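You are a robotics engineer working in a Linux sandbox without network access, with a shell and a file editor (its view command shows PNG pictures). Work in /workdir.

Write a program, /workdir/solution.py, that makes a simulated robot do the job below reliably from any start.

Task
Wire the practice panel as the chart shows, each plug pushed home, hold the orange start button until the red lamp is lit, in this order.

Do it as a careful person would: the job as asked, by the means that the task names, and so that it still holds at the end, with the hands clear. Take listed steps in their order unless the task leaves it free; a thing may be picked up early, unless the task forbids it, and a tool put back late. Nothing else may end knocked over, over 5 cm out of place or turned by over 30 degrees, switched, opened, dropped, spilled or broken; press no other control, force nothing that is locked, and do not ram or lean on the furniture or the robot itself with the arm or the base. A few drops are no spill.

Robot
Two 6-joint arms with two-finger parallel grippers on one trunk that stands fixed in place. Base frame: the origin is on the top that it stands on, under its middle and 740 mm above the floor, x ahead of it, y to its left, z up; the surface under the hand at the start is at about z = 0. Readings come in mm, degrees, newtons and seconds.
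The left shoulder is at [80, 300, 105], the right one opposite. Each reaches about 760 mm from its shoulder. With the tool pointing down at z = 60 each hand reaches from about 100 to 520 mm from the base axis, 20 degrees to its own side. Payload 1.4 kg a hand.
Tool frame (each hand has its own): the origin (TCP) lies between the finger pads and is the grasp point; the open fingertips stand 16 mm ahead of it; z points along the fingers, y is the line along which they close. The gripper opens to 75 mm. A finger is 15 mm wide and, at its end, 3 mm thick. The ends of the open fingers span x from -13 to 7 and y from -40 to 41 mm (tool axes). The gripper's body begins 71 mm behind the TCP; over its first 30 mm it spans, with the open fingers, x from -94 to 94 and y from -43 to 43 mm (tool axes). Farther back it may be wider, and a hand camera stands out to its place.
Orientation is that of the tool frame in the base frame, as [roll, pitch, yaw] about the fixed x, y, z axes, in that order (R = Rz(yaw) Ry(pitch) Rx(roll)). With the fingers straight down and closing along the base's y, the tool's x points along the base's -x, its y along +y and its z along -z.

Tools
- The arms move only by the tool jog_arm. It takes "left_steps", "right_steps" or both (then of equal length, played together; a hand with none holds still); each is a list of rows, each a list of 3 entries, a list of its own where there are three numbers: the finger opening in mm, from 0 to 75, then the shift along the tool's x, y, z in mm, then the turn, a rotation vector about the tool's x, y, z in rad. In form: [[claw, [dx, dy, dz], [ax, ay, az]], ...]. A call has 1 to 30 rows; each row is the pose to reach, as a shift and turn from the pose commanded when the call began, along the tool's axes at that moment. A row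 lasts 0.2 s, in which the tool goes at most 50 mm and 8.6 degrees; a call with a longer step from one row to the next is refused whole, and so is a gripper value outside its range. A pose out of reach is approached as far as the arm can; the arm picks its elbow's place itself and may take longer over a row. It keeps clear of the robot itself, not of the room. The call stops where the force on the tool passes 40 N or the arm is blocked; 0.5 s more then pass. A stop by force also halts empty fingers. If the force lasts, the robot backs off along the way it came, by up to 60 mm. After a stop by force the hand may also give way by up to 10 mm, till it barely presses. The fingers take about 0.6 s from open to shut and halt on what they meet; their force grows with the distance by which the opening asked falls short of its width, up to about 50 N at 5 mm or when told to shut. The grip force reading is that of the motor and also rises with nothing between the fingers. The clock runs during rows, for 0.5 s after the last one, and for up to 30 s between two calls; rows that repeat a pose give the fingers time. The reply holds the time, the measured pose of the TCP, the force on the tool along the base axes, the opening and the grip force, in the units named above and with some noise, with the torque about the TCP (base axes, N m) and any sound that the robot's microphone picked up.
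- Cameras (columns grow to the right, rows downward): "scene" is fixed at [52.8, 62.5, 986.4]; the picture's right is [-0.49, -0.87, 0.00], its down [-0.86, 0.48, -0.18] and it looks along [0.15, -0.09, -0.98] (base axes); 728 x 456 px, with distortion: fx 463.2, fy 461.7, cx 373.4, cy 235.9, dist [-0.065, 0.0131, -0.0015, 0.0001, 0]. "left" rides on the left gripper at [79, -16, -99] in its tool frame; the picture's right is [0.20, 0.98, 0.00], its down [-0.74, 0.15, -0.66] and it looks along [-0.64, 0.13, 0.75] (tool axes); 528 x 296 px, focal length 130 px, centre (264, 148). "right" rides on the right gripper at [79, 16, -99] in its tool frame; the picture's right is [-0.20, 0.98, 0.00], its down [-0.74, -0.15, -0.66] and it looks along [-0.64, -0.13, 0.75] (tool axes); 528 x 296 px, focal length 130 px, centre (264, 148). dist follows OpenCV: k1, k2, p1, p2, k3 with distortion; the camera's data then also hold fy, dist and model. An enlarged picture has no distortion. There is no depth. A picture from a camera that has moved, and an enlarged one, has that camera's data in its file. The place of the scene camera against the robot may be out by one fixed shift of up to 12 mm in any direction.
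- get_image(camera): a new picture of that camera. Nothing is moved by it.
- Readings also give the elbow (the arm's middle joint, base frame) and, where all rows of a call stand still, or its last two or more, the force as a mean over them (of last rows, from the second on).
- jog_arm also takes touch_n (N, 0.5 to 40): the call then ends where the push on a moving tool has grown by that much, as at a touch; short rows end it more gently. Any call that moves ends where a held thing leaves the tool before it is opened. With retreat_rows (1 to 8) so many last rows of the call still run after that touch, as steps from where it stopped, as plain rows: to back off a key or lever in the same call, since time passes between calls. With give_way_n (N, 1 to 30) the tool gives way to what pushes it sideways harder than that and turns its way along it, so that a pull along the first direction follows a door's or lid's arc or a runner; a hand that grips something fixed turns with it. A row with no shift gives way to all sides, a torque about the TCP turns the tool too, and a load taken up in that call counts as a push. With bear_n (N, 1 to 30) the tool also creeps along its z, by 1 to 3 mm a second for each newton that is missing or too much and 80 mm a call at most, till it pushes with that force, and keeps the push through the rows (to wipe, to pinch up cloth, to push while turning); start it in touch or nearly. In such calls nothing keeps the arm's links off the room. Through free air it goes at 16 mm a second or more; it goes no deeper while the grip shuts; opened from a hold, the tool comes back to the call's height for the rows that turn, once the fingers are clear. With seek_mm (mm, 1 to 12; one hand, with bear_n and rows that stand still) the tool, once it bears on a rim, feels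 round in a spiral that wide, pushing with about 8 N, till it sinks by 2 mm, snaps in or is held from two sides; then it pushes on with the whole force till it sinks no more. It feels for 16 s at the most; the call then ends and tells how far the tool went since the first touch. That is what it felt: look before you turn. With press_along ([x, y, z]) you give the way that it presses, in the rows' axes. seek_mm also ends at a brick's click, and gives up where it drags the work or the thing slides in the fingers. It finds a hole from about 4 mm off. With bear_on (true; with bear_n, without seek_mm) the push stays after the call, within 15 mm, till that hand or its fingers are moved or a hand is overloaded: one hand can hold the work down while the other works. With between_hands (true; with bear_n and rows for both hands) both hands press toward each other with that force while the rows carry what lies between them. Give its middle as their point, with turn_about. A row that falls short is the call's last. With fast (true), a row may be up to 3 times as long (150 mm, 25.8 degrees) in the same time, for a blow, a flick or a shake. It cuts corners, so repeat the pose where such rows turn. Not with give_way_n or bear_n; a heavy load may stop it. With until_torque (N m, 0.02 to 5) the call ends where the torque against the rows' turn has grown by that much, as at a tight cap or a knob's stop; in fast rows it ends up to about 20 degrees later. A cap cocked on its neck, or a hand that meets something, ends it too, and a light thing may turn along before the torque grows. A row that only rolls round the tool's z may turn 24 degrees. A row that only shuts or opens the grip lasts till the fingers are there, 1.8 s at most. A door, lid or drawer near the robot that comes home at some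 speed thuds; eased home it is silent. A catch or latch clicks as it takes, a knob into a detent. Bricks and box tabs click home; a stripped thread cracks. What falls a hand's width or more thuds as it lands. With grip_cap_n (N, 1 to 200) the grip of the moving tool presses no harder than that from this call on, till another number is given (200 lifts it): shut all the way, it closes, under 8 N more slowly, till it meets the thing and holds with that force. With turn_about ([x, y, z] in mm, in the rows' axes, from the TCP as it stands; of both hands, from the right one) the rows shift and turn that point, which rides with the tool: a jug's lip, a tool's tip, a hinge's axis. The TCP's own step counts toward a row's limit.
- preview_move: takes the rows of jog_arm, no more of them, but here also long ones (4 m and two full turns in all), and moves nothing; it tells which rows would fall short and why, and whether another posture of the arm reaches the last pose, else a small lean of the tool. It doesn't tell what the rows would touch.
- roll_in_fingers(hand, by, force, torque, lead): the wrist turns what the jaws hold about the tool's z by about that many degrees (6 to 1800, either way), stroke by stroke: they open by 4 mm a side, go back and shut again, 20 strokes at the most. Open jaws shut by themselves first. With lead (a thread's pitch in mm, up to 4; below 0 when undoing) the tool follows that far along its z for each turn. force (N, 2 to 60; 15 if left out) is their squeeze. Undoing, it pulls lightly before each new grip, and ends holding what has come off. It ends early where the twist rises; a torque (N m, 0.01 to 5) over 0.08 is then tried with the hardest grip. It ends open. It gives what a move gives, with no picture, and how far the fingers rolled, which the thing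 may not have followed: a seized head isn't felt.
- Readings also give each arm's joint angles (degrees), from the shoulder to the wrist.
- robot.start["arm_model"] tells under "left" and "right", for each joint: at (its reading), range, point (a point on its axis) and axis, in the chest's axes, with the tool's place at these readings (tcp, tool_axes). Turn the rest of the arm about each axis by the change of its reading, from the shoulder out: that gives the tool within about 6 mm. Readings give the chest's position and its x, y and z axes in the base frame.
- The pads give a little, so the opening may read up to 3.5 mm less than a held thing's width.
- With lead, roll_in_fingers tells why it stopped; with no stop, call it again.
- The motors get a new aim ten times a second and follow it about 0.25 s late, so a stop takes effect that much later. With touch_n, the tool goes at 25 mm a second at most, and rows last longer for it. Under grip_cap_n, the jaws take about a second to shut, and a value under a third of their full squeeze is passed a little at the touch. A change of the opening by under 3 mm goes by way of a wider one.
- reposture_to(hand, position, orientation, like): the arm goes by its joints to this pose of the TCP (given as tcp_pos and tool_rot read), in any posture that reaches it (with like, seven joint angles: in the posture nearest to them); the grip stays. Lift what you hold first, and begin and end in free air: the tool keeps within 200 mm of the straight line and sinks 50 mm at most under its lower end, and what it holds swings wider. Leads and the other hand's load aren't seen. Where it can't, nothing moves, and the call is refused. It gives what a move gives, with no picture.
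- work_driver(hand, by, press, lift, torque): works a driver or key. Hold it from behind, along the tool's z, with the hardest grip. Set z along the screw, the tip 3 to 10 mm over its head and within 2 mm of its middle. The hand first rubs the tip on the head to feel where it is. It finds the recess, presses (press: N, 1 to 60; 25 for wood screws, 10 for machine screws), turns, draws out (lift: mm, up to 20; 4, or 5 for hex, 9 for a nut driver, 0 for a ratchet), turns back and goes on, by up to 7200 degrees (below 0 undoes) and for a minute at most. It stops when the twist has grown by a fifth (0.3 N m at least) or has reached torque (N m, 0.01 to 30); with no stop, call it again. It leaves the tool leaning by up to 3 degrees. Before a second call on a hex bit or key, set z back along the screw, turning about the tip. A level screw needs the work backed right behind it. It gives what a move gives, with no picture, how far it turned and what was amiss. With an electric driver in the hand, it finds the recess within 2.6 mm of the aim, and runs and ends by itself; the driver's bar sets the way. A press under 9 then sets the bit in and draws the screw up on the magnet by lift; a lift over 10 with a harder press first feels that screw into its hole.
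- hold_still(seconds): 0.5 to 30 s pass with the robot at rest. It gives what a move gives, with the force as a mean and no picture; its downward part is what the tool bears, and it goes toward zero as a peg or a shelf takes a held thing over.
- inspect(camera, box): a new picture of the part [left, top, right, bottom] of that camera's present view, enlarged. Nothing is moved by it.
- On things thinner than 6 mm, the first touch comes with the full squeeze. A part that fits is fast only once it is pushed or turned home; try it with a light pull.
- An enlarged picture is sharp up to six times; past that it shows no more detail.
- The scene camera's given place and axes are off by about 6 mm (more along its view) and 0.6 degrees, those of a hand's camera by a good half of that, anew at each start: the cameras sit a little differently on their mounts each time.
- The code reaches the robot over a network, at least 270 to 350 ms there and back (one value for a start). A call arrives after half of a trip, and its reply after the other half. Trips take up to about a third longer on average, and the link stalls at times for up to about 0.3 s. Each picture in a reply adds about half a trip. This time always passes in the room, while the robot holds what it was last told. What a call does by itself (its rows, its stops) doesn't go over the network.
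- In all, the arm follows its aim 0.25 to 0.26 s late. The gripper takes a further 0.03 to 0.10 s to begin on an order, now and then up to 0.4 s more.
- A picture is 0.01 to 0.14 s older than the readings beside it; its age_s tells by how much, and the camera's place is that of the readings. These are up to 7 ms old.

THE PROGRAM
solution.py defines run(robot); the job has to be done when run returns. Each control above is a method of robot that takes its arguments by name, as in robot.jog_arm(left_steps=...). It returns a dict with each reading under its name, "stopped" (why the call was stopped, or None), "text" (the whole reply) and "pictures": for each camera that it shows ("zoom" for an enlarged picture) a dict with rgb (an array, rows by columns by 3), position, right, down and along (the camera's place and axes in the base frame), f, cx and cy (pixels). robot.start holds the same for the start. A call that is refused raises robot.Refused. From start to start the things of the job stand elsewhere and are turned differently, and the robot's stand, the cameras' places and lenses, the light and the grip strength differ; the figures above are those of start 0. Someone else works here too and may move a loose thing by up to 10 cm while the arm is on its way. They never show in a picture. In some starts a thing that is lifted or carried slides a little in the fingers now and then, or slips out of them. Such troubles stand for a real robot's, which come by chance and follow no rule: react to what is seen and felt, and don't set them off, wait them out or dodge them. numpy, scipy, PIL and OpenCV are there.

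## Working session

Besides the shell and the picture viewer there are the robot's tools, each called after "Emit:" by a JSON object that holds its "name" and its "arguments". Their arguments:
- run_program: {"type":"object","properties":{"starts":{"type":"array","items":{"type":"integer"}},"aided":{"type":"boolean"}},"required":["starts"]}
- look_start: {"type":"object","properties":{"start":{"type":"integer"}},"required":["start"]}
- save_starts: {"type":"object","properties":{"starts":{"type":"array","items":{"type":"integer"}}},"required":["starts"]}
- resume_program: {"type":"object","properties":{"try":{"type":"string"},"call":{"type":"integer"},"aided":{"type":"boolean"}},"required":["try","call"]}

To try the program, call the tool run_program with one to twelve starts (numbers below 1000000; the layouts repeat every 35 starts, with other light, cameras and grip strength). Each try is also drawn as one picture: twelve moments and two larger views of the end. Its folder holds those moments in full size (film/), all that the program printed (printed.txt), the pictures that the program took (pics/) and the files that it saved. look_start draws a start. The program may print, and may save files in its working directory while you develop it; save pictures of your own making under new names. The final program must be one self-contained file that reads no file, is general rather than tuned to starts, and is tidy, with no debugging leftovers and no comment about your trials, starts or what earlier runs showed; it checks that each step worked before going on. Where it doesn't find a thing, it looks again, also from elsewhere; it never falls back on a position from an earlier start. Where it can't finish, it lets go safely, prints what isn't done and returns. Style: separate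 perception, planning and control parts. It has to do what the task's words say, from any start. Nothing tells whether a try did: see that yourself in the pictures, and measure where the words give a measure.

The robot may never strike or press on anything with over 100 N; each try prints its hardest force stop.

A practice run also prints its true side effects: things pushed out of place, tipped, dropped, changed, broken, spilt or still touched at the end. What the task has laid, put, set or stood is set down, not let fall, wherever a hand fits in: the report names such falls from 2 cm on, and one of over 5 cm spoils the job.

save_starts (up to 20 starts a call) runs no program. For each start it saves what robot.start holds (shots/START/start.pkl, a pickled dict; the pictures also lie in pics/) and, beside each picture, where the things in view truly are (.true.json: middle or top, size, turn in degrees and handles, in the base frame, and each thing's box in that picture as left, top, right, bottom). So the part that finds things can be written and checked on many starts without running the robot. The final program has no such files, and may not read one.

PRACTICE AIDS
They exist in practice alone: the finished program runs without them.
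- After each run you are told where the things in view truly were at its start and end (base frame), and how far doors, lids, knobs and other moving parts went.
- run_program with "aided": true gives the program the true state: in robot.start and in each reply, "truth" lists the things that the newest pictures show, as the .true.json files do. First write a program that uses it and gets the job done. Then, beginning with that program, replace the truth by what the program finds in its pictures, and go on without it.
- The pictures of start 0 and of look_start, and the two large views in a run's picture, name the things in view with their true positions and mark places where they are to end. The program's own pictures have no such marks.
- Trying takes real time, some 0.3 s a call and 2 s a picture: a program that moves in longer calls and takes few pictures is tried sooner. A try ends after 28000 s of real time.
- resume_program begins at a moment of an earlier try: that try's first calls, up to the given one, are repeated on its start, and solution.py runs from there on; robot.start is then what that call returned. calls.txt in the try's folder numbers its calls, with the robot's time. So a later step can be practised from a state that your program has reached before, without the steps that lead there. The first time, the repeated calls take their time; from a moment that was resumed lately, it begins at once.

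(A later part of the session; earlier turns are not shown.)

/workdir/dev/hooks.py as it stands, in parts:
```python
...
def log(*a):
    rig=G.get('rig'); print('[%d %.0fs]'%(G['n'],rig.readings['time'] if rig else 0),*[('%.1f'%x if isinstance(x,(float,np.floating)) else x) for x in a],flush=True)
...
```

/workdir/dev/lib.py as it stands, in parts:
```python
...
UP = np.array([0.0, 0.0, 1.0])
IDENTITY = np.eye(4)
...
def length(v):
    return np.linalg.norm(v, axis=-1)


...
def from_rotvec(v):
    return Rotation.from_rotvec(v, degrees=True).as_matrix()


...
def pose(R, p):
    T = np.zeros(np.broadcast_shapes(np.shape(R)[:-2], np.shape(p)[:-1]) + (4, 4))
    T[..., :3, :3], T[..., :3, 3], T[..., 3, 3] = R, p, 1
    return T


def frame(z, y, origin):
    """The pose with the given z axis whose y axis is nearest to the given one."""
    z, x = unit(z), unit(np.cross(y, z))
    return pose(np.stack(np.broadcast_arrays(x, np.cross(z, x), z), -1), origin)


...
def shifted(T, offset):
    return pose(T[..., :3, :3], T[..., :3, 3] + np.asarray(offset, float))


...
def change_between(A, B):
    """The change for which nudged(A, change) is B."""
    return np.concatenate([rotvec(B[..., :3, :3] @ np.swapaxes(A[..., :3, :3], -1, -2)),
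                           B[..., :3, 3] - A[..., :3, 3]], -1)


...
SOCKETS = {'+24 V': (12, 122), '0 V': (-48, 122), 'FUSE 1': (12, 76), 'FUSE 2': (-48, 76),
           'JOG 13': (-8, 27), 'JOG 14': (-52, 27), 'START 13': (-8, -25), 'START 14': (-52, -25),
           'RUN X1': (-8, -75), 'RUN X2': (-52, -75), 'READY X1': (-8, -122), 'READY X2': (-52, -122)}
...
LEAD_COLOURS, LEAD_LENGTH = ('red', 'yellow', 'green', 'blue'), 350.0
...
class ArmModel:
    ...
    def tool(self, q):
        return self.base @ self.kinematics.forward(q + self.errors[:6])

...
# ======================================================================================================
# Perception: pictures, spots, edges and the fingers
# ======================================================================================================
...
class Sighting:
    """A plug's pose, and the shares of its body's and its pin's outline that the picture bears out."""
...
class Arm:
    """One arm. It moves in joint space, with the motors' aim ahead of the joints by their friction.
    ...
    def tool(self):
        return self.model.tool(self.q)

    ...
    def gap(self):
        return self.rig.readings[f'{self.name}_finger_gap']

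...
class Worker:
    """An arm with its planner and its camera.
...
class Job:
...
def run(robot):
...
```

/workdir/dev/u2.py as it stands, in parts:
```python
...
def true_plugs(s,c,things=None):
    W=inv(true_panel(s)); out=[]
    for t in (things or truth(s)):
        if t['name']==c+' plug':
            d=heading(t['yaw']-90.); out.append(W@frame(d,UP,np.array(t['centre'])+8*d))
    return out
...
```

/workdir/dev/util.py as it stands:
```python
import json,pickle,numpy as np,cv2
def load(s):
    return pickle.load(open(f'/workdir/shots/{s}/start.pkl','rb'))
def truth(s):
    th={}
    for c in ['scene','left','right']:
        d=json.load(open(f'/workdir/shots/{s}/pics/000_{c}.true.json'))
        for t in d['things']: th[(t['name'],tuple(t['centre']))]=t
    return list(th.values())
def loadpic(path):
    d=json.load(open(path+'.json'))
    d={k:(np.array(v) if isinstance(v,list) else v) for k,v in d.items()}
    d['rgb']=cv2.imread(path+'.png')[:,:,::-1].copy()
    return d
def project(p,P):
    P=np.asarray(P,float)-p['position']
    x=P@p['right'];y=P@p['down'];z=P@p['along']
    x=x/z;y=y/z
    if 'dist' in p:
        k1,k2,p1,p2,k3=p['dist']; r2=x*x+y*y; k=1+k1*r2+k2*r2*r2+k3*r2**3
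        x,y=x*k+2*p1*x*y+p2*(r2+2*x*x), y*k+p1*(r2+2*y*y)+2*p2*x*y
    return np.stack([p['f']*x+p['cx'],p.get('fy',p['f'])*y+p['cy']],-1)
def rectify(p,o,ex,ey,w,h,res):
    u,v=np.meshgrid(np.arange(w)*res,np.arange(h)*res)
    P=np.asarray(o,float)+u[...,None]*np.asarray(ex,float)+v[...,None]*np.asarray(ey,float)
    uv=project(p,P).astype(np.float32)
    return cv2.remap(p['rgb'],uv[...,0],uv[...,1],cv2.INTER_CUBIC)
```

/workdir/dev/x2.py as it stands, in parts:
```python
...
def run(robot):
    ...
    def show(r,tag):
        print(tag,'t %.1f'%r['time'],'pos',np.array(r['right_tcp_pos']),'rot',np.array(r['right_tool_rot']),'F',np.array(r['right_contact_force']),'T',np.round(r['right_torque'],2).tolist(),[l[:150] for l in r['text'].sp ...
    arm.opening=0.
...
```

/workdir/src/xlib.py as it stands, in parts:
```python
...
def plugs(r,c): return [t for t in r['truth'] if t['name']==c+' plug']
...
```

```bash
        for _ in range(60):
            self.heed_sounds()
            if self.doubtful:
                task, action = 'check', partial(self.check_socket, min(self.doubtful))
            elif self.open_leads():
                task = min(self.open_leads(), key=lambda colour: self.setbacks.count(colour) // 4)
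                action, self.lamp_lit = partial(self.wire_one, task), False
            elif not self.lamp_lit:
                task, action = 'button', self.start_circuit
            else:
                return
            try:
                action()
            except Setback as setback:
                print(f'Setback: {setback}.')
                self.setbacks.append(task)
                if len(self.setbacks) >= MOST_SETBACKS:
                    return

    def report(self):
        if self.wiring is None:
            return 'Not done: nothing is wired and the start button was not pressed.'
        missing = [f'{colour} plug in {socket}' for colour in self.wiring for socket in self.open_sockets(colour)]
        missing += [] if self.lamp_lit else ['start button held until the red lamp is lit']
        return f"Not done: {', '.join(missing)}." if missing else 'Done: the panel is wired and the red lamp was lit.'


def run(robot):
    job = Job(robot)
    try:
        job.survey()
        job.work()
    except Setback as setback:
        print(f'Stopped: {setback}.')
    print(job.report())
E
python - <<'E'
def sub(p,a,b):
    s=open(p).read(); assert s.count(a)==1,(p,a,s.count(a)); open(p,'w').write(s.replace(a,b))
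sub('parts/i_job.py','        worker.rest_other = None\n','')
sub('parts/i_job.py','''            grasps = taker.planner.grasps(frame(berth.way, UP, apply(berth.tool @ worker.held, [0, 0, 0]) * [1, 1, 0] + PLUG_RADIUS * UP))
''','''            grasps = taker.planner.grasps(frame(berth.way, UP, np.r_[(berth.tool @ worker.held)[:2, 3], PLUG_RADIUS]))
''')
sub('parts/a_geometry.py','from functools import reduce\n','from functools import partial, reduce\nfrom itertools import product\n')
sub('parts/b_models.py','SOCKET_TOP, SOCKET_RADIUS = 54.5, 7.5','SOCKET_TOP, SOCKET_RADIUS, BUTTON_TRAVEL = 54.5, 7.5, 4.0')
s=open('parts/d_panel.py').read()
s=s.replace('''    if not view.shows(view.project(lens)).all():
        return None
''','')
s+='''

def is_lit(glow, unlit):
    return glow[0] > 1.25 * unlit[0]
'''
open('parts/d_panel.py','w').write(s)
E
cat > dev/hooks.py <<'E'
# dev-only logging hooks
import pickle,time,sys
np.set_printoptions(precision=1,suppress=True,linewidth=200)
G={'n':0,'ws':[]}
def log(*a):
    rig=G.get('rig'); print('[%d %.0fs]'%(G['n'],rig.readings['time'] if rig else 0),*[('%.1f'%x if isinstance(x,(float,np.floating)) else x) for x in a],flush=True)
def setup(job):
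    G.update(job=job,rig=job.rig); t=job.rig.start.get('truth')
    if t:
        b=[x for x in t if x['name']=='orange start button']; l=[x for x in t if x['name']=='red run lamp']
        if b and l:
            R=turn(UP,np.float64(l[0]['yaw']+90)); G['W']=inv(pose(R,np.array(b[0]['centre'])*[1,1,0]-R@[48,-25,0]))
def true_poses(c):
    out=[]
    for t in G['rig'].readings.get('truth') or []:
        if t['name']==c+' plug' and 'W' in G:
            a=np.radians(90-t.get('tilt',90)); d=heading(t['yaw']-90.)*np.cos(a)-np.sin(a)*UP; out.append(G['W']@frame(d,UP if a<1.4 else [0,1,0],np.array(t['centre'])+8*d))
    return out
def brief(p): return np.r_[apply(p,[0,0,-8.]),bearing(p[:3,2]),np.degrees(np.arcsin(-p[2,2]))].round().astype(int).tolist()
def true_plugs(c): return [brief(p) for p in true_poses(c)]
def record(kind,view,w,colour=None):
    room=G['job'].room
    d=dict(kind=kind,n=G['n'],f=view.f,centre=view.centre,pose=view.pose.copy(),doubt=view.doubt,seated=dict(room.seated),chart=room.chart,true={c:true_poses(c) for c in LEAD_COLOURS},colour=colour)
    if w is not None: d.update(arm=w.arm.name,q=w.arm.q,seat=w.arm.model.seat,held=w.held,angle=w.angle,colour=w.colour,gap=w.arm.gap)
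    d['rgb']=cv2.imencode('.jpg',view.rgb,[cv2.IMWRITE_JPEG_QUALITY,97,cv2.IMWRITE_JPEG_SAMPLING_FACTOR,cv2.IMWRITE_JPEG_SAMPLING_FACTOR_444])[1]
    with open('views.pkl','ab') as f: pickle.dump(d,f)
def snapshot():
    job=G['job']; d={k:v for k,v in job.__dict__.items() if k not in('rig','workers','failed_steps')}
    d['workers']=[({k:v for k,v in w.__dict__.items() if k not in('room','arm','planner')},dict(w.arm.model.__dict__,kinematics=None),w.arm.lead,w.arm.opening) for w in job.workers]
    d['room']=dict(job.room.__dict__); d['scene']=job.scene.pose; d['W']=G.get('W')
    with open('states.pkl','ab') as f: pickle.dump((G['n'],d),f)
_call=Rig.call
def call(self,control,**a):
    G['rig']=self; r=_call(self,control,**a); G['n']+=1
    extra=[l.replace('the commanded pose','cp')[:90] for l in r['text'].split('\n') if not l.startswith(('left_','right_','time','chest','stops so far')) and 'joints allow' not in l and control not in('inspect','get_image','hold_still')]
    if extra: log('  !',extra)
    return r
Rig.call=call
def worker_of(arm): return [w for w in G['job'].workers if w.arm is arm][0]
_look=Arm.look
def look(self,points=None):
    v=_look(self,points); f=sys._getframe(1); kind=f.f_code.co_name
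    if kind=='sight_panel': kind=f.f_back.f_back.f_code.co_name
    record(kind,v,worker_of(self)); return v
Arm.look=look
_look2=Arm.look_at_hand
def look_at_hand(self,points):
    v=_look2(self,points); record(sys._getframe(1).f_code.co_name,v,worker_of(self)); return v
Arm.look_at_hand=look_at_hand
def wrap(cls,name,after=None,before=None):
    f=getattr(cls,name)
    def g(self,*a,**k):
        if before: before(self,*a,**k)
        r=f(self,*a,**k)
        if after: after(self,r,*a,**k)
        return r
    g.__name__=name; setattr(cls,name,g)
def held_text(h): return 'ang %.1f back %.1f sunk %.1f'%(grip_angle(h),*grip_place(h))
_learn=ArmModel.learn
def learn(self,q,camera):
    d=change_between(self.tool(q),camera@inv(self.seat)); _learn(self,q,camera)
    if np.abs(d[3:]).max()>4 and len(self.sightings)>3: log('  learn',d)
ArmModel.learn=learn
wrap(Job,'__init__',lambda s,r,*a:setup(s))
wrap(Job,'survey',lambda s,r:[log('CAL',w.arm.name,len(w.arm.model.sightings),w.arm.model.errors,np.array(w.seats).tolist() if len(w.seats)!=2 else w.seats[0]) for w in s.workers])
wrap(Job,'look_down',lambda s,r,*a:record('scene',r,None))
wrap(Job,'heed_sounds',before=lambda s:snapshot())
wrap(Job,'choose_step',lambda s,r,c,plugs,o:log('STEP',c,[brief(p) for p in plugs],'true',true_plugs(c),'->',r and (r.worker.arm.name,r.plugger.arm.name,r.socket,brief(r.plug)[:2],'cost %.1f grasp %.1f angle %.0f'%(r.cost,r.grasp.cost,grip_angle(inv(r.grasp.tool)@r.plug)))))
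wrap(Job,'search_by_hand',before=lambda s,c:log('HANDSEARCH',c))
wrap(Job,'study_chart',before=lambda s:log('STUDY CHART'))
wrap(Job,'check_socket',before=lambda s,c:log('CHECK',c))
wrap(Worker,'sight_standing',lambda s,r,*a:log('  standing',a,r))
wrap(Worker,'lay_down',lambda s,r,*a:log('LAID',s.arm.tool[:3,3],true_plugs(s.colour)))
wrap(Worker,'sight_lying',lambda s,r,*a:log('  lying',brief(r[0]),'others',len(r[1]),'true',true_plugs(s.colour)))
def after_held(s,r,*a):
    G['held']='None' if r is None else held_text(r.pose)+' b%.2f p%.2f'%(r.body,r.pin)
    if not a or a[0] is None: log('  held',G['held'],'prior %.1f'%s.angle,'gap',s.arm.gap)
wrap(Worker,'sight_held',after_held)
def after_socket(s,r,*a):
    est=s.arm.tool@s.held; c=apply(est,[0,0,-8.]); t=min(true_poses(s.colour),key=lambda p:length(p[:3,3]-c),default=None); tx=''
    if t is not None:
        ray=unit(c-s.arm.camera[:3,3]); tx='| along %.1f truelean %.0f'%((c-apply(t,[0,0,-8.]))@ray,angle_between(t[:3,2],-UP))
    log('  socket off',r,'lean',angle_between(est[:3,2],-UP),G['held'],tx)
wrap(Worker,'sight_socket',after_socket)
wrap(Worker,'sight_panel',lambda s,r,*a:r is None and log('  NO PANEL'))
wrap(Worker,'pivot',lambda s,r,*a:log('pivoted',s.arm.tool[:3,3],true_plugs(s.colour)))
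wrap(Worker,'insert',lambda s,r,*a:log('INSERTED',a[0],true_plugs(s.colour)))
wrap(Worker,'plug_in',lambda s,r,*a:r or log('PLUG_IN FAILED'))
wrap(Worker,'push_home',lambda s,r,*a:r or log('PUSH FAILED'))
_lit=is_lit
def is_lit(a,b):
    r=_lit(a,b); log('LAMP',np.round(a,2).tolist(),np.round(b,2).tolist(),r); return r
_move=Arm.move
def move(self,waypoints,pace=1.0,pressing=False,**o):
    r=_move(self,waypoints,pace,pressing,**o)
    if pressing: log('  press: lead',self.tool[:3,3]-self.model.tool(self.unloaded)[:3,3],'at',self.tool[:3,3],'F',np.array(self.rig.readings[self.name+'_contact_force']))
    return r
Arm.move=move
_init=Setback.__init__
def sinit(self,*a): _init(self,*a); log('  (raise)',*a)
Setback.__init__=sinit
E
cat > dev/x1.py <<'E'
exec(open('/workdir/dev/hooks.py').read())
_run=run
def run(robot):
    t=time.process_time(); w=time.time(); _run(robot); log('cpu',time.process_time()-t,'wall',time.time()-w)
E
python build.py x1.py && python -c "
import ast,builtins,sys
src=open('/workdir/dev/lib.py').read(); t=ast.parse(src)
names=set(dir(builtins))
for n in ast.walk(t):
    if isinstance(n,(ast.FunctionDef,ast.ClassDef)): names.add(n.name)
    elif isinstance(n,ast.arg): names.add(n.arg)
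    elif isinstance(n,ast.Name) and isinstance(n.ctx,ast.Store): names.add(n.id)
    elif isinstance(n,ast.alias): names.add((n.asname or n.name).split('.')[0])
    elif isinstance(n,ast.ExceptHandler) and n.name: names.add(n.name)
print('undefined',{n.id for n in ast.walk(t) if isinstance(n,ast.Name) and n.id not in names})
"; python -c "import runpy; runpy.run_path('/workdir/solution.py')"
```

```text
undefined set()
```

```bash
cd /workdir
cat > dev/mock.py <<'E'
from u2 import *
import lib,traceback
WIRING={'red':['+24 V','FUSE 1'],'yellow':['FUSE 2','START 13'],'green':['RUN X1','START 14'],'blue':['RUN X2','0 V']}
class Robot:
    class Refused(Exception): pass
    def __init__(s,n):
        s.start=pickle.load(open('/workdir/shots/%d/start.pkl'%n,'rb')); s.r={k:v for k,v in s.start.items() if k.startswith(('left_','right_'))}; s.calls=0; s.rows=0
        s.plugs={c:true_plugs(n,c) for c in LEAD_COLOURS}; s.snap=False
    def jog_arm(s,left_steps=None,right_steps=None,**k):
        name,rows=('left',left_steps) if left_steps else ('right',right_steps); s.calls+=1; s.rows+=len(rows)+3
        assert 1<=len(rows)<=30
        prev=IDENTITY
        for o,d,a in rows:
            T=pose(from_rotvec(np.degrees(a)),d); c=change_between(prev,T); prev=T
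            assert length(c[3:])<=50 and length(c[:3])<=8.6,c
        T0=pose(Rotation.from_euler('xyz',s.r[name+'_tool_rot'],degrees=True).as_matrix(),s.r[name+'_tcp_pos']); T=T0@prev
        s.r[name+'_tcp_pos']=T[:3,3].tolist(); s.r[name+'_tool_rot']=Rotation.from_matrix(T[:3,:3]).as_euler('xyz',degrees=True).tolist(); s.r[name+'_finger_gap']=11.2 if o==0 else o
        t='heard: snap' if s.snap else ''; s.snap=False
        return dict(s.r,stopped=None,text=t)
    def hold_still(s,seconds): return dict(s.r,stopped=None,text='')
    def get_image(s,camera): return dict(text='',pictures={camera:s.start['pictures'][camera]})
    def inspect(s,camera,box): return dict(text='',pictures={'zoom':{k:v for k,v in s.start['pictures'][camera].items() if k!='dist'}})
R=None
lib.locate_on_panel=lambda v:True
lib.find_camera_seat=lambda v,g:v.pose
lib.find_lying_plugs=lambda v,c,i:[Sighting(p,1,1,1) for p in R.plugs[c]]
lib.find_held_plug=lambda v,c,b,a:Sighting(b,1,1)
lib.find_standing_plug=lambda *a:5.
lib.unlikely_pixels=lambda *a:None
lib.is_lit=lambda *a:True
lib.Arm.FRICTION=np.full(6,1e-6); lib.Arm.STIFFNESS=np.full(6,1e9)
def study(job): job.wiring=WIRING; print('  study')
lib.Job.study_chart=study
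_grip=Worker.grip
def grip(w,a):
    P=R.plugs[w.colour]
    if P: P.pop(int(np.argmin([length(p[:3,3]-w.arm.tool[:3,3]) for p in P])))
    _grip(w,a); R.log.append('%s%s%.0f'%(w.colour[0].upper(),w.arm.name[0],a))
Worker.grip=grip
_lay=Worker.lay_down
def lay(w,b): h=w.held; _lay(w,b); R.plugs[w.colour].append(frame(b.way,UP,np.r_[(b.tool@h)[:2,3],6])); R.log.append('lay%s'%b.tool[:2,3].round())
Worker.lay_down=lay
_piv=Worker.pivot
def piv(w,t): _piv(w,t); R.log.append('p%.0f'%w.angle)
Worker.pivot=piv
_glide=Arm.glide
def glide(a,goal,pace=.4,**o):
    if pace==0.1:
        f=sys._getframe(1); goal=shifted(f.f_locals['end'],-2*f.f_locals['way'])
    return _glide(a,goal,pace,**o)
Arm.glide=glide
_ph=Worker.push_home
def ph(w,s): R.snap=True; return _ph(w,s)
Worker.push_home=ph
for n in map(int,sys.argv[1:]):
    R=Robot(n); R.log=[]; t=time.time(); print('start',n)
    try: run(R)
    except Exception: traceback.print_exc()
    print('  ',' '.join(R.log),'| calls',R.calls,'%.0fs sim'%(R.rows*.2),'%.0fs'%(time.time()-t),flush=True)
E
cd dev && timeout 500 python mock.py 8 0 23 2>&1 | tail -40
```

```text
start 8
Done: the panel is wired and the red lamp was lit.
   Rl74 p27 Rl74 p27 Yl66 p27 Yl74 p27 Gr74 p27 Gr74 p27 Br66 p27 Br66 p27 | calls 212 486s sim 13s
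start 0
Setback: no loose red plug was found.
Done: the panel is wired and the red lamp was lit.
   Rl66 p27 Rr32 Yl106 p52 p27 Yl114 p60 p27 Gr90 p36 Gr90 p36 Br66 p27 Br66 p27 | calls 247 633s sim 20s
start 23
Done: the panel is wired and the red lamp was lit.
   Rl66 p27 Rl74 p27 Yl82 p28 Yl74 p27 Gl74 p27 Gl90 p36 Bl82 p28 Bl66 p27 | calls 214 479s sim 14s
```

```bash
cd /workdir/dev && sed -i 's|^for n in map(int,sys.argv\[1:\]):|if os.environ.get("HOOKS"): os.chdir("/tmp"); exec(open("/workdir/dev/hooks.py").read(),lib.__dict__)\nfor n in map(int,sys.argv[1:]):|' mock.py && HOOKS=1 timeout 300 python mock.py 0 2>&1 | cut -c1-170 | tail -22; rm -f /tmp/views.pkl /tmp/states.pkl; free -m | head -2
```

```text
[347 0s]   ! ['heard: snap']
[347 0s]   press: lead [0. 0. 0.] at [-55.7 119.2  85.4] F [ 0.5 -0.3 -2.1]
[348 0s]   ! ['']
[348 0s]   press: lead [0. 0. 0.] at [-55.7 119.2  85.4] F [ 0.5 -0.3 -2.1]
[349 0s]   socket off [  0.   0. -18.] lean 0.0 ang 27.0 back 22.0 sunk 2.5 b1.00 p1.00 
[350 0s]   ! ['']
[351 0s]   ! ['']
[351 0s] INSERTED 0 V []
[352 0s]   ! ['']
[353 0s]   ! ['']
[355 0s]   ! ['']
[357 0s]   ! ['']
[359 0s]   ! ['']
[359 0s]   press: lead [ 0.  0. -0.] at [ 47.8 -25.8  78.1] F [ 0.5 -0.3 -2.1]
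[361 0s] LAMP [0.94, 0.95, 0.94] [0.93, 0.93, 0.93] True
[362 0s]   ! ['']
[363 0s]   ! ['']
[363 0s]   (raise) the right arm cannot reach its goal
[364 0s]   ! ['']
[365 0s]   ! ['']
Done: the panel is wired and the red lamp was lit.
   Rl66 p27 Rr32 Yl106 p52 p27 Yl114 p60 p27 Gr90 p36 Gr90 p36 Br66 p27 Br66 p27 | calls 247 633s sim 22s
               total        used        free      shared  buff/cache   available
Mem:            3984         315        3628          13         261        3669
```

Emit:
{"name": "run_program", "arguments": {"starts": [8,15,34,11], "aided": true}}

```text
start 8: the program ran to its end; ended at 2779 s after 1345 calls; force stops 1, the hardest at 40 N; side effects: none; picture: runs/023_start8/film.png
truly, at the start (base frame, mm): red lead middle [393.0, 377.0, 3.0]; red plug middle [272.0, 378.0, 6.0], turned -79.0 degrees; red plug middle [281.0, 331.0, 6.0], turned -79.0 degrees; yellow lead middle [410.0, 294.0, 3.0]; yellow plug middle [292.0, 269.0, 6.0], turned -67.0 degrees; yellow plug middle [310.0, 225.0, 6.0], turned -67.0 degrees; green lead middle [415.0, -205.0, 3.0]; green plug middle [305.0, -186.0, 6.0], turned -90.0 degrees; green plug middle [305.0, -234.0, 6.0], turned -90.0 degrees; blue lead middle [321.0, -269.0, 3.0]; blue plug middle [206.0, -223.0, 6.0], turned -95.0 degrees; blue plug middle [202.0, -271.0, 6.0], turned -95.0 degrees; orange start button middle [333.0, -15.0, 62.0], slid to -0.0 (shut 0.0, open 4.0); red run lamp middle [333.0, -65.0, 58.0], turned -90.0 degrees; red pointer knob middle [400.0, 445.0, 16.0], turned -90.0 degrees; steel thumb nut middle [315.0, 485.0, 7.0], turned -90.0 degrees
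truly, at the end (base frame, mm): red lead middle [269.0, 56.0, 85.0]; red plug middle [297.0, 86.0, 63.0], turned 172.0 degrees; red plug middle [297.0, 132.0, 63.0], turned 125.0 degrees; yellow lead middle [261.0, 6.0, 88.0]; yellow plug middle [237.0, 86.0, 63.0], turned -142.0 degrees; yellow plug middle [277.0, -15.0, 63.0], turned -38.0 degrees; green lead middle [233.0, -61.0, 135.0]; green plug middle [233.0, -15.0, 63.0], turned -130.0 degrees; green plug middle [277.0, -65.0, 63.0], turned -67.0 degrees; blue lead middle [215.0, 61.0, 112.0]; blue plug middle [237.0, 132.0, 63.0], turned -142.0 degrees; blue plug middle [233.0, -65.0, 66.0], turned -64.0 degrees; orange start button middle [333.0, -15.0, 62.0], slid to -0.0 (shut 0.0, open 4.0); red run lamp middle [333.0, -65.0, 58.0], turned -90.0 degrees; white cam middle [245.0, 485.0, 7.0], turned -87.0 degrees; white cam middle [245.0, 545.0, 7.0], turned -102.0 degrees
truly, parts that move: orange start button slides from 0 (shut) to 4 (open) mm: -0 at the start, -0 to 4 on the way, -0 at the end; orange jog button slides from 0 (shut) to 4 (open) mm: -0 at the start, -0 to -0 on the way, -0 at the end
[ 2.5 -1.2  9.3]
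[1269 2574s] LAMP [1.14, 1.14, 1.05] [0.94, 0.14, 0.12] False
[1270 2577s]   press: lead [ 11.6 -15.6  28.6] at [ 45.2 -21.9  79.7] F [-0.4  0.8 12.1]
[1272 2580s] LAMP [1.1, 1.13, 1.06] [0.94, 0.14, 0.12] False
[1273 2582s]   press: lead [ 12.4 -15.2  29.6] at [ 45.2 -22.2  80.7] F [-1.1  2.1 12.1]
[1275 2585s] LAMP [1.01, 1.16, 1.07] [0.94, 0.14, 0.12] False
[1276 2588s]   press: lead [ 19.5 -24.4  42. ] at [ 45.5 -21.5  79.6] F [-1.   0.7 16.8]
[1278 2591s] LAMP [1.02, 1.15, 1.07] [0.94, 0.14, 0.12] False
[1279 2593s]   press: lead [ 19.6 -24.9  42.9] at [ 45.3 -22.2  80.6] F [-0.3  0.1 16.8]
[1281 2595s] LAMP [1.07, 1.14, 1.05] [0.94, 0.14, 0.12] False
[1285 2609s]   (raise) the red lamp did not light
Setback: the red lamp did not light.
[1285 2609s] CHECK +24 V
[1287 2614s]   standing ('+24 V',) -0.9
[1288 2619s] CHECK 0 V
[1290 2623s]   standing ('0 V',) -0.9
[1291 2628s] CHECK FUSE 1
[1293 2634s]   standing ('FUSE 1',) -0.8
[1294 2640s] CHECK FUSE 2
[1296 2646s]   standing ('FUSE 2',) -1.1
[1297 2652s] CHECK RUN X1
[1299 2657s]   standing ('RUN X1',) 7.9
[1307 2670s]   socket off [  1.    3.5 -10. ] lean 0.2 ang 32.0 back 23.7 sunk 2.9 b0.78 p0.30 | along 2.3 truelean 3
[1308 2675s]   press: lead [23.4 28.7 29.1] at [ -9.4 -84.5  83.9] F [-1.5  0.2 12.3]
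[1309 2679s]   press: lead [39.6 47.5 42.5] at [-11.2 -85.8  80.8] F [ 0.5 -0.9 19.5]
[1310 2682s]   press: lead [54.2 65.  50.4] at [-12.7 -86.4  77.3] F [ 1.5  1.1 24.4]
[1311 2686s]   press: lead [2.8 2.3 1.1] at [ -8.2 -82.5  86.2] F [0.1 0.9 0.5]
[1312 2686s]   socket off [  0.6   3.4 -19. ] lean 0.7 ang 32.0 back 24.0 sunk 3.1 b0.72 p0.00 | along 2.6 truelean 2
[1315 2698s] CHECK RUN X2
[1317 2703s]   standing ('RUN X2',) 2.3
[1318 2709s] CHECK START 13
[1320 2714s]   standing ('START 13',) -1.1
[1321 2720s] CHECK START 14
[1323 2726s]   standing ('START 14',) -0.4
[1333 2750s]   ! ['heard: click']
[1333 2750s]   press: lead [ 1.5 -6.6 16.7] at [ 50.7 -18.7  78.8] F [-1.8  0.7  6.5]
[1335 2753s] LAMP [1.25, 1.34, 1.27] [1.06, 0.22, 0.19] False
[1336 2756s]   press: lead [ 2.  -7.5 18.3] at [ 50.4 -19.2  80.4] F [-0.5 -1.2  8.1]
[1338 2759s] LAMP [1.25, 1.38, 1.3] [1.06, 0.22, 0.19] False
[1339 2761s]   press: lead [  4.7 -14.   29. ] at [ 49.8 -19.8  79.6] F [ 1.3 -1.  10.5]
[1341 2764s] LAMP [1.33, 1.38, 1.28] [1.06, 0.22, 0.19] True
[1343 2770s]   (raise) the left arm cannot reach its goal
Done: the panel is wired and the red lamp was lit.
[1345 2779s] cpu 189.0 wall 4541.4

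start 15: the program ran to its end; ended at 2844 s after 1325 calls; force stops 0; side effects: none; picture: runs/023_start15/film.png
truly, at the start (base frame, mm): red lead middle [402.0, 399.0, 3.0]; red plug middle [279.0, 385.0, 6.0], turned -68.0 degrees; red plug middle [297.0, 340.0, 6.0], turned -68.0 degrees; yellow lead middle [337.0, 190.0, 3.0]; yellow plug middle [233.0, 243.0, 6.0], turned -113.0 degrees; yellow plug middle [214.0, 199.0, 6.0], turned -113.0 degrees; green lead middle [231.0, -262.0, 3.0]; green plug middle [155.0, -167.0, 6.0], turned -130.0 degrees; green plug middle [124.0, -203.0, 6.0], turned -130.0 degrees; blue lead middle [308.0, -320.0, 4.0]; blue plug middle [184.0, -304.0, 6.0], turned -91.0 degrees; blue plug middle [195.0, -351.0, 6.0], turned -86.0 degrees; orange start button middle [333.0, -15.0, 62.0], slid to -0.0 (shut 0.0, open 4.0); red run lamp middle [333.0, -65.0, 58.0], turned -90.0 degrees; red pointer knob middle [400.0, 445.0, 16.0], turned -90.0 degrees; steel thumb nut middle [315.0, 485.0, 7.0], turned -90.0 degrees
truly, at the end (base frame, mm): red lead middle [309.0, 56.0, 96.0]; red plug middle [297.0, 132.0, 63.0], turned -61.0 degrees; red plug middle [297.0, 86.0, 63.0], turned 36.0 degrees; yellow lead middle [277.0, 20.0, 83.0]; yellow plug middle [237.0, 86.0, 63.0], turned 168.0 degrees; yellow plug middle [301.0, -25.0, 59.0], turned -37.0 degrees; green lead middle [259.0, 5.0, 78.0]; green plug middle [233.0, -15.0, 63.0], turned -133.0 degrees; green plug middle [277.0, -65.0, 63.0], turned -50.0 degrees; blue lead middle [203.0, 60.0, 94.0]; blue plug middle [237.0, 132.0, 63.0], turned 154.0 degrees; blue plug middle [233.0, -65.0, 63.0], turned -50.0 degrees; orange start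 button middle [333.0, -15.0, 62.0], slid to -0.0 (shut 0.0, open 4.0); red run lamp middle [333.0, -65.0, 58.0], turned -90.0 degrees; white cam middle [245.0, 485.0, 7.0], turned -87.0 degrees; white cam middle [245.0, 545.0, 7.0], turned -102.0 degrees
truly, parts that move: orange start button slides from 0 (shut) to 4 (open) mm: -0 at the start, -0 to 4 on the way, -0 at the end; orange jog button slides from 0 (shut) to 4 (open) mm: -0 at the start, -0 to -0 on the way, -0 at the end
an 15
[1273 2732s]   press: lead [ 4.7  5.6 17.5] at [ -9.3 -33.6 101.7] F [ 0.5 -1.1  9. ]
[1274 2732s]   socket off [ 0.7 -1.5  1.7] lean 0.8 ang 29.0 back 19.6 sunk 1.0 b0.57 p0.35 | along -3.4 truelean 14
[1276 2736s]   socket off [-0.3 -2.8 23.3] lean 0.8 ang 29.0 back 19.5 sunk 0.8 b0.50 p0.47 | along -3.8 truelean 14
[1279 2740s]   socket off [-2.1 -1.1 10.8] lean 0.1 ang 29.1 back 19.9 sunk 1.3 b0.47 p0.60 | along -3.1 truelean 15
[1283 2746s]   socket off [-1.7 -2.9  4.6] lean 0.2 ang 29.0 back 20.3 sunk 2.0 b0.59 p0.45 | along -2.7 truelean 15
[1284 2750s]   press: lead [ 4.4  5.1 14. ] at [-12.6 -36.6  99.6] F [ 0.5 -1.   8.5]
[1285 2750s]   socket off [-2.6 -4.2 -1.9] lean 0.5 ang 29.0 back 20.7 sunk 2.4 b0.77 p0.30 | along -1.8 truelean 15
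[1286 2755s]   press: lead [25.1 36.2 41. ] at [ -7.9 -25.8  89.4] F [ 0.4  1.9 12.7]
[1287 2758s]   press: lead [41.6 57.4 44.5] at [ -6.7 -26.5  73.8] F [ 0.7  2.5 14.8]
[1288 2761s]   press: lead [55.5 73.6 53.5] at [ -8.3 -28.9  69.4] F [ 2.8  4.3 20.6]
[1289 2765s]   press: lead [ 0.7  2.  -1.9] at [-10.7 -32.   77.6] F [-0.2  0.2 -1. ]
[1290 2765s]   NO PANEL
[1292 2765s]   held None prior 29.0 gap 11.3
[1292 2765s]   socket off [ -2.9   1.7 -25.1] lean 1.5 None | along 11.9 truelean 72
[1294 2772s] INSERTED START 13 [[-48, 76, 63, 78, 90], [16, -35, 59, -127, 6]]
[1304 2797s]   ! ['heard: click']
[1304 2797s]   press: lead [ 2.  -7.8 16.6] at [ 51.3 -20.1  79. ] F [ 0.3 -0.8  9.1]
[1306 2800s] LAMP [1.05, 0.22, 0.2] [1.05, 0.2, 0.17] False
[1307 2802s]   press: lead [ 3.7 -7.5 17.5] at [ 50.7 -20.4  80.3] F [-2.   0.5  7.7]
[1309 2805s] LAMP [1.04, 0.21, 0.19] [1.05, 0.2, 0.17] False
[1310 2808s]   press: lead [  5.6 -15.3  28.3] at [ 50.1 -21.2  79.4] F [ 1.5 -0.6 12.5]
[1312 2811s] LAMP [1.04, 0.23, 0.2] [1.05, 0.2, 0.17] False
[1313 2814s]   press: lead [  2.1 -12.4  25.3] at [ 51.3 -19.8  80.1] F [-2.5  2.3  9.5]
[1315 2817s] LAMP [1.05, 0.24, 0.22] [1.05, 0.2, 0.17] False
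[1316 2820s]   press: lead [  8.2 -24.2  41.2] at [ 50.9 -20.1  78.9] F [ 1.7 -0.4 17.9]
[1318 2823s] LAMP [1.05, 0.24, 0.21] [1.05, 0.2, 0.17] False
[1319 2825s]   press: lead [  9.7 -23.   41.7] at [ 50.5 -20.6  79.8] F [ 0.8  0.9 17.7]
[1321 2828s] LAMP [1.05, 0.24, 0.2] [1.05, 0.2, 0.17] False
[1323 2834s]   (raise) the left arm cannot reach its goal
[1325 2844s]   (raise) the red lamp did not light
Setback: the red lamp did not light.
Not done: start button held until the red lamp is lit.
[1325 2844s] cpu 246.3 wall 4745.2

start 34: the program ran to its end; ended at 1296 s after 604 calls; force stops 0; side effects: none; picture: runs/023_start34/film.png
truly, at the start (base frame, mm): red lead middle [353.0, 325.0, 3.0]; red plug middle [234.0, 353.0, 6.0], turned -92.0 degrees; red plug middle [233.0, 305.0, 6.0], turned -92.0 degrees; yellow lead middle [268.0, 200.0, 3.0]; yellow plug middle [149.0, 226.0, 6.0], turned -91.0 degrees; yellow plug middle [149.0, 178.0, 6.0], turned -91.0 degrees; green lead middle [286.0, -258.0, 3.0]; green plug middle [195.0, -178.0, 6.0], turned -120.0 degrees; green plug middle [171.0, -220.0, 6.0], turned -120.0 degrees; blue lead middle [476.0, -323.0, 3.0]; blue plug middle [367.0, -263.0, 6.0], turned -101.0 degrees; blue plug middle [361.0, -316.0, 6.0], turned -96.0 degrees; orange start button middle [333.0, -15.0, 62.0], slid to -0.0 (shut 0.0, open 4.0); red run lamp middle [333.0, -65.0, 58.0], turned -90.0 degrees; red pointer knob middle [400.0, 445.0, 16.0], turned -90.0 degrees; steel thumb nut middle [315.0, 485.0, 7.0], turned -90.0 degrees
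truly, at the end (base frame, mm): red lead middle [280.0, 54.0, 92.0]; red plug middle [297.0, 132.0, 63.0], turned -121.0 degrees; red plug middle [297.0, 86.0, 63.0], turned -20.0 degrees; yellow lead middle [225.0, -14.0, 94.0]; yellow plug middle [237.0, 86.0, 63.0], turned -93.0 degrees; yellow plug middle [277.0, -15.0, 63.0], turned 46.0 degrees; green lead middle [359.0, -93.0, 57.0]; green plug middle [269.0, -154.0, 6.0], turned 92.0 degrees; green plug middle [277.0, -65.0, 63.0], turned -41.0 degrees; blue lead middle [204.0, 63.0, 134.0]; blue plug middle [237.0, 132.0, 63.0], turned 150.0 degrees; blue plug middle [233.0, -65.0, 65.0], turned -34.0 degrees; orange start button middle [333.0, -15.0, 62.0], slid to -0.0 (shut 0.0, open 4.0); red run lamp middle [333.0, -65.0, 58.0], turned -90.0 degrees; white cam middle [245.0, 485.0, 7.0], turned -87.0 degrees; white cam middle [245.0, 545.0, 7.0], turned -102.0 degrees
truly, parts that move: orange start button slides from 0 (shut) to 4 (open) mm: -0 at the start, -0 to -0 on the way, -0 at the end; orange jog button slides from 0 (shut) to 4 (open) mm: -0 at the start, -0 to -0 on the way, -0 at the end
-163, 5, -177, 1] others 0 true [[-16, -164, 6, 2, 0], [-8, -75, 63, -131, 90]]
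[577 1224s]   (raise) the right hand cannot take the green plug where it lies
Setback: the right hand cannot take the green plug where it lies.
[580 1229s] STEP green [[-15, -164, 6, -178, 0], [-28, -157, 58, -178, -1]] true [[-16, -164, 6, 2, 0], [-8, -75, 63, -131, 90]] -> ('left', 'left', 'START 14', [-28, -157], 'cost 5.7 grasp 5.6 angle 91')
[580 1229s] HANDSEARCH green
[583 1241s] STEP green [[-10, -167, 4, -179, -2]] true [[-16, -164, 6, 2, 0], [-8, -75, 63, -131, 90]] -> ('right', 'right', 'START 14', [-10, -167], 'cost 40.9 grasp 8.7 angle 70')
[585 1245s]   lying [-17, -163, 6, -177, 1] others 0 true [[-16, -164, 6, 2, 0], [-8, -75, 63, -131, 90]]
[585 1245s]   (raise) the right hand cannot take the green plug where it lies
Setback: the right hand cannot take the green plug where it lies.
[588 1251s] STEP green [[-15, -164, 6, -178, -1], [-28, -157, 58, -178, -1]] true [[-16, -164, 6, 2, 0], [-8, -75, 63, -131, 90]] -> ('left', 'left', 'START 14', [-28, -157], 'cost 5.7 grasp 5.6 angle 91')
[588 1251s] HANDSEARCH green
[591 1260s] STEP green [[-15, -164, 5, -178, 0]] true [[-16, -164, 6, 2, 0], [-8, -75, 63, -131, 90]] -> None
[591 1260s]   (raise) no green plug lies where a hand can take it
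Setback: no green plug lies where a hand can take it.
[593 1260s] STEP green [[-15, -164, 6, -178, 0], [-28, -157, 58, -179, -1]] true [[-16, -164, 6, 2, 0], [-8, -75, 63, -131, 90]] -> ('left', 'left', 'START 14', [-28, -157], 'cost 5.7 grasp 5.7 angle 91')
[593 1260s] HANDSEARCH green
[596 1274s] STEP green [[-16, -164, 8, 179, 1]] true [[-16, -164, 6, 2, 0], [-8, -75, 63, -131, 90]] -> None
[596 1274s]   (raise) no green plug lies where a hand can take it
Setback: no green plug lies where a hand can take it.
[598 1274s] STEP green [[-15, -164, 6, -178, 0]] true [[-16, -164, 6, 2, 0], [-8, -75, 63, -131, 90]] -> None
[598 1274s] HANDSEARCH green
[601 1286s] STEP green [[-8, -167, 4, -179, -1]] true [[-16, -164, 6, 2, 0], [-8, -75, 63, -131, 90]] -> ('right', 'right', 'START 14', [-8, -167], 'cost 49.3 grasp 9.1 angle 69')
[603 1291s]   lying [-17, -163, 6, -178, 1] others 0 true [[-16, -164, 6, 2, 0], [-8, -75, 63, -131, 90]]
[603 1291s]   (raise) the right hand cannot take the green plug where it lies
Setback: the right hand cannot take the green plug where it lies.
Not done: green plug in START 14, start button held until the red lamp is lit.
[604 1296s] cpu 115.0 wall 2397.0

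start 11: the program ran to its end; ended at 4224 s after 1439 calls; force stops 0; side effects: none; picture: runs/023_start11/film.png
truly, at the start (base frame, mm): red lead middle [288.0, 273.0, 5.0]; red plug middle [207.0, 365.0, 6.0], turned -127.0 degrees; red plug middle [179.0, 326.0, 6.0], turned -128.0 degrees; yellow lead middle [263.0, 291.0, 3.0]; yellow plug middle [150.0, 248.0, 6.0], turned -58.0 degrees; yellow plug middle [175.0, 207.0, 6.0], turned -59.0 degrees; green lead middle [292.0, -196.0, 4.0]; green plug middle [168.0, -177.0, 6.0], turned -71.0 degrees; green plug middle [183.0, -223.0, 6.0], turned -71.0 degrees; blue lead middle [425.0, -201.0, 3.0]; blue plug middle [316.0, -256.0, 6.0], turned -51.0 degrees; blue plug middle [346.0, -294.0, 6.0], turned -52.0 degrees; orange start button middle [333.0, -15.0, 62.0], slid to -0.0 (shut 0.0, open 4.0); red run lamp middle [333.0, -65.0, 58.0], turned -90.0 degrees; red pointer knob middle [400.0, 445.0, 16.0], turned -90.0 degrees; steel thumb nut middle [315.0, 485.0, 7.0], turned -90.0 degrees
truly, at the end (base frame, mm): red lead middle [316.0, 62.0, 85.0]; red plug middle [297.0, 132.0, 63.0], turned -120.0 degrees; red plug middle [297.0, 86.0, 63.0], turned -10.0 degrees; yellow lead middle [241.0, -14.0, 95.0]; yellow plug middle [237.0, 86.0, 63.0], turned -141.0 degrees; yellow plug middle [277.0, -15.0, 63.0], turned 46.0 degrees; green lead middle [300.0, 3.0, 88.0]; green plug middle [233.0, -15.0, 63.0], turned -55.0 degrees; green plug middle [277.0, -65.0, 63.0], turned -39.0 degrees; blue lead middle [334.0, -45.0, 83.0]; blue plug middle [293.0, -14.0, 61.0], turned -49.0 degrees; blue plug middle [233.0, -65.0, 66.0], turned 35.0 degrees; orange start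 button middle [333.0, -15.0, 62.0], slid to -0.0 (shut 0.0, open 4.0); red run lamp middle [333.0, -65.0, 58.0], turned -90.0 degrees; white cam middle [245.0, 485.0, 7.0], turned -87.0 degrees; white cam middle [245.0, 545.0, 7.0], turned -102.0 degrees
truly, parts that move: orange start button slides from 0 (shut) to 4 (open) mm: -0 at the start, -0 to -0 on the way, -0 at the end; orange jog button slides from 0 (shut) to 4 (open) mm: -0 at the start, -0 to -0 on the way, -0 at the end
, -75, 66, -55, 90]] -> None
[1041 2878s] HANDSEARCH blue
[1089 3044s] STEP blue [] true [[8, -24, 61, -139, 16], [-52, -75, 66, -55, 90]] -> None
[1089 3044s]   (raise) no loose blue plug was found
Setback: no loose blue plug was found.
[1089 3044s] CHECK 0 V
[1095 3062s]   standing ('0 V',) None
[1098 3067s] STEP blue [] true [[8, -24, 61, -139, 16], [-52, -75, 66, -55, 90]] -> None
[1098 3067s] HANDSEARCH blue
[1145 3224s] STEP blue [] true [[8, -24, 61, -139, 16], [-52, -75, 66, -55, 90]] -> None
[1145 3224s]   (raise) no loose blue plug was found
Setback: no loose blue plug was found.
[1145 3224s] CHECK 0 V
[1151 3242s]   standing ('0 V',) None
[1154 3247s] STEP blue [] true [[8, -24, 61, -139, 16], [-52, -75, 66, -55, 90]] -> None
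[1154 3247s] HANDSEARCH blue
[1207 3444s] STEP blue [] true [[8, -24, 61, -139, 16], [-52, -75, 66, -55, 90]] -> None
[1207 3444s]   (raise) no loose blue plug was found
Setback: no loose blue plug was found.
[1207 3444s] CHECK 0 V
[1214 3463s]   standing ('0 V',) None
[1217 3468s] STEP blue [] true [[8, -24, 61, -139, 16], [-52, -75, 66, -55, 90]] -> None
[1217 3468s] HANDSEARCH blue
[1264 3634s] STEP blue [] true [[8, -24, 61, -139, 16], [-52, -75, 66, -55, 90]] -> None
[1264 3634s]   (raise) no loose blue plug was found
Setback: no loose blue plug was found.
[1264 3634s] CHECK 0 V
[1270 3652s]   standing ('0 V',) None
[1273 3658s] STEP blue [] true [[8, -24, 61, -139, 16], [-52, -75, 66, -55, 90]] -> None
[1273 3658s] HANDSEARCH blue
[1320 3815s] STEP blue [] true [[8, -24, 61, -139, 16], [-52, -75, 66, -55, 90]] -> None
[1320 3815s]   (raise) no loose blue plug was found
Setback: no loose blue plug was found.
[1320 3815s] CHECK 0 V
[1326 3833s]   standing ('0 V',) None
[1329 3838s] STEP blue [] true [[8, -24, 61, -139, 16], [-52, -75, 66, -55, 90]] -> None
[1329 3838s] HANDSEARCH blue
[1382 4035s] STEP blue [] true [[8, -24, 61, -139, 16], [-52, -75, 66, -55, 90]] -> None
[1382 4035s]   (raise) no loose blue plug was found
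Setback: no loose blue plug was found.
[1382 4035s] CHECK 0 V
[1388 4053s]   standing ('0 V',) None
[1391 4058s] STEP blue [] true [[8, -24, 61, -139, 16], [-52, -75, 66, -55, 90]] -> None
[1391 4058s] HANDSEARCH blue
[1439 4224s] STEP blue [] true [[8, -24, 61, -139, 16], [-52, -75, 66, -55, 90]] -> None
[1439 4224s]   (raise) no loose blue plug was found
Setback: no loose blue plug was found.
Not done: blue plug in 0 V, start button held until the red lamp is lit.
[1439 4224s] cpu 242.5 wall 4746.2
```

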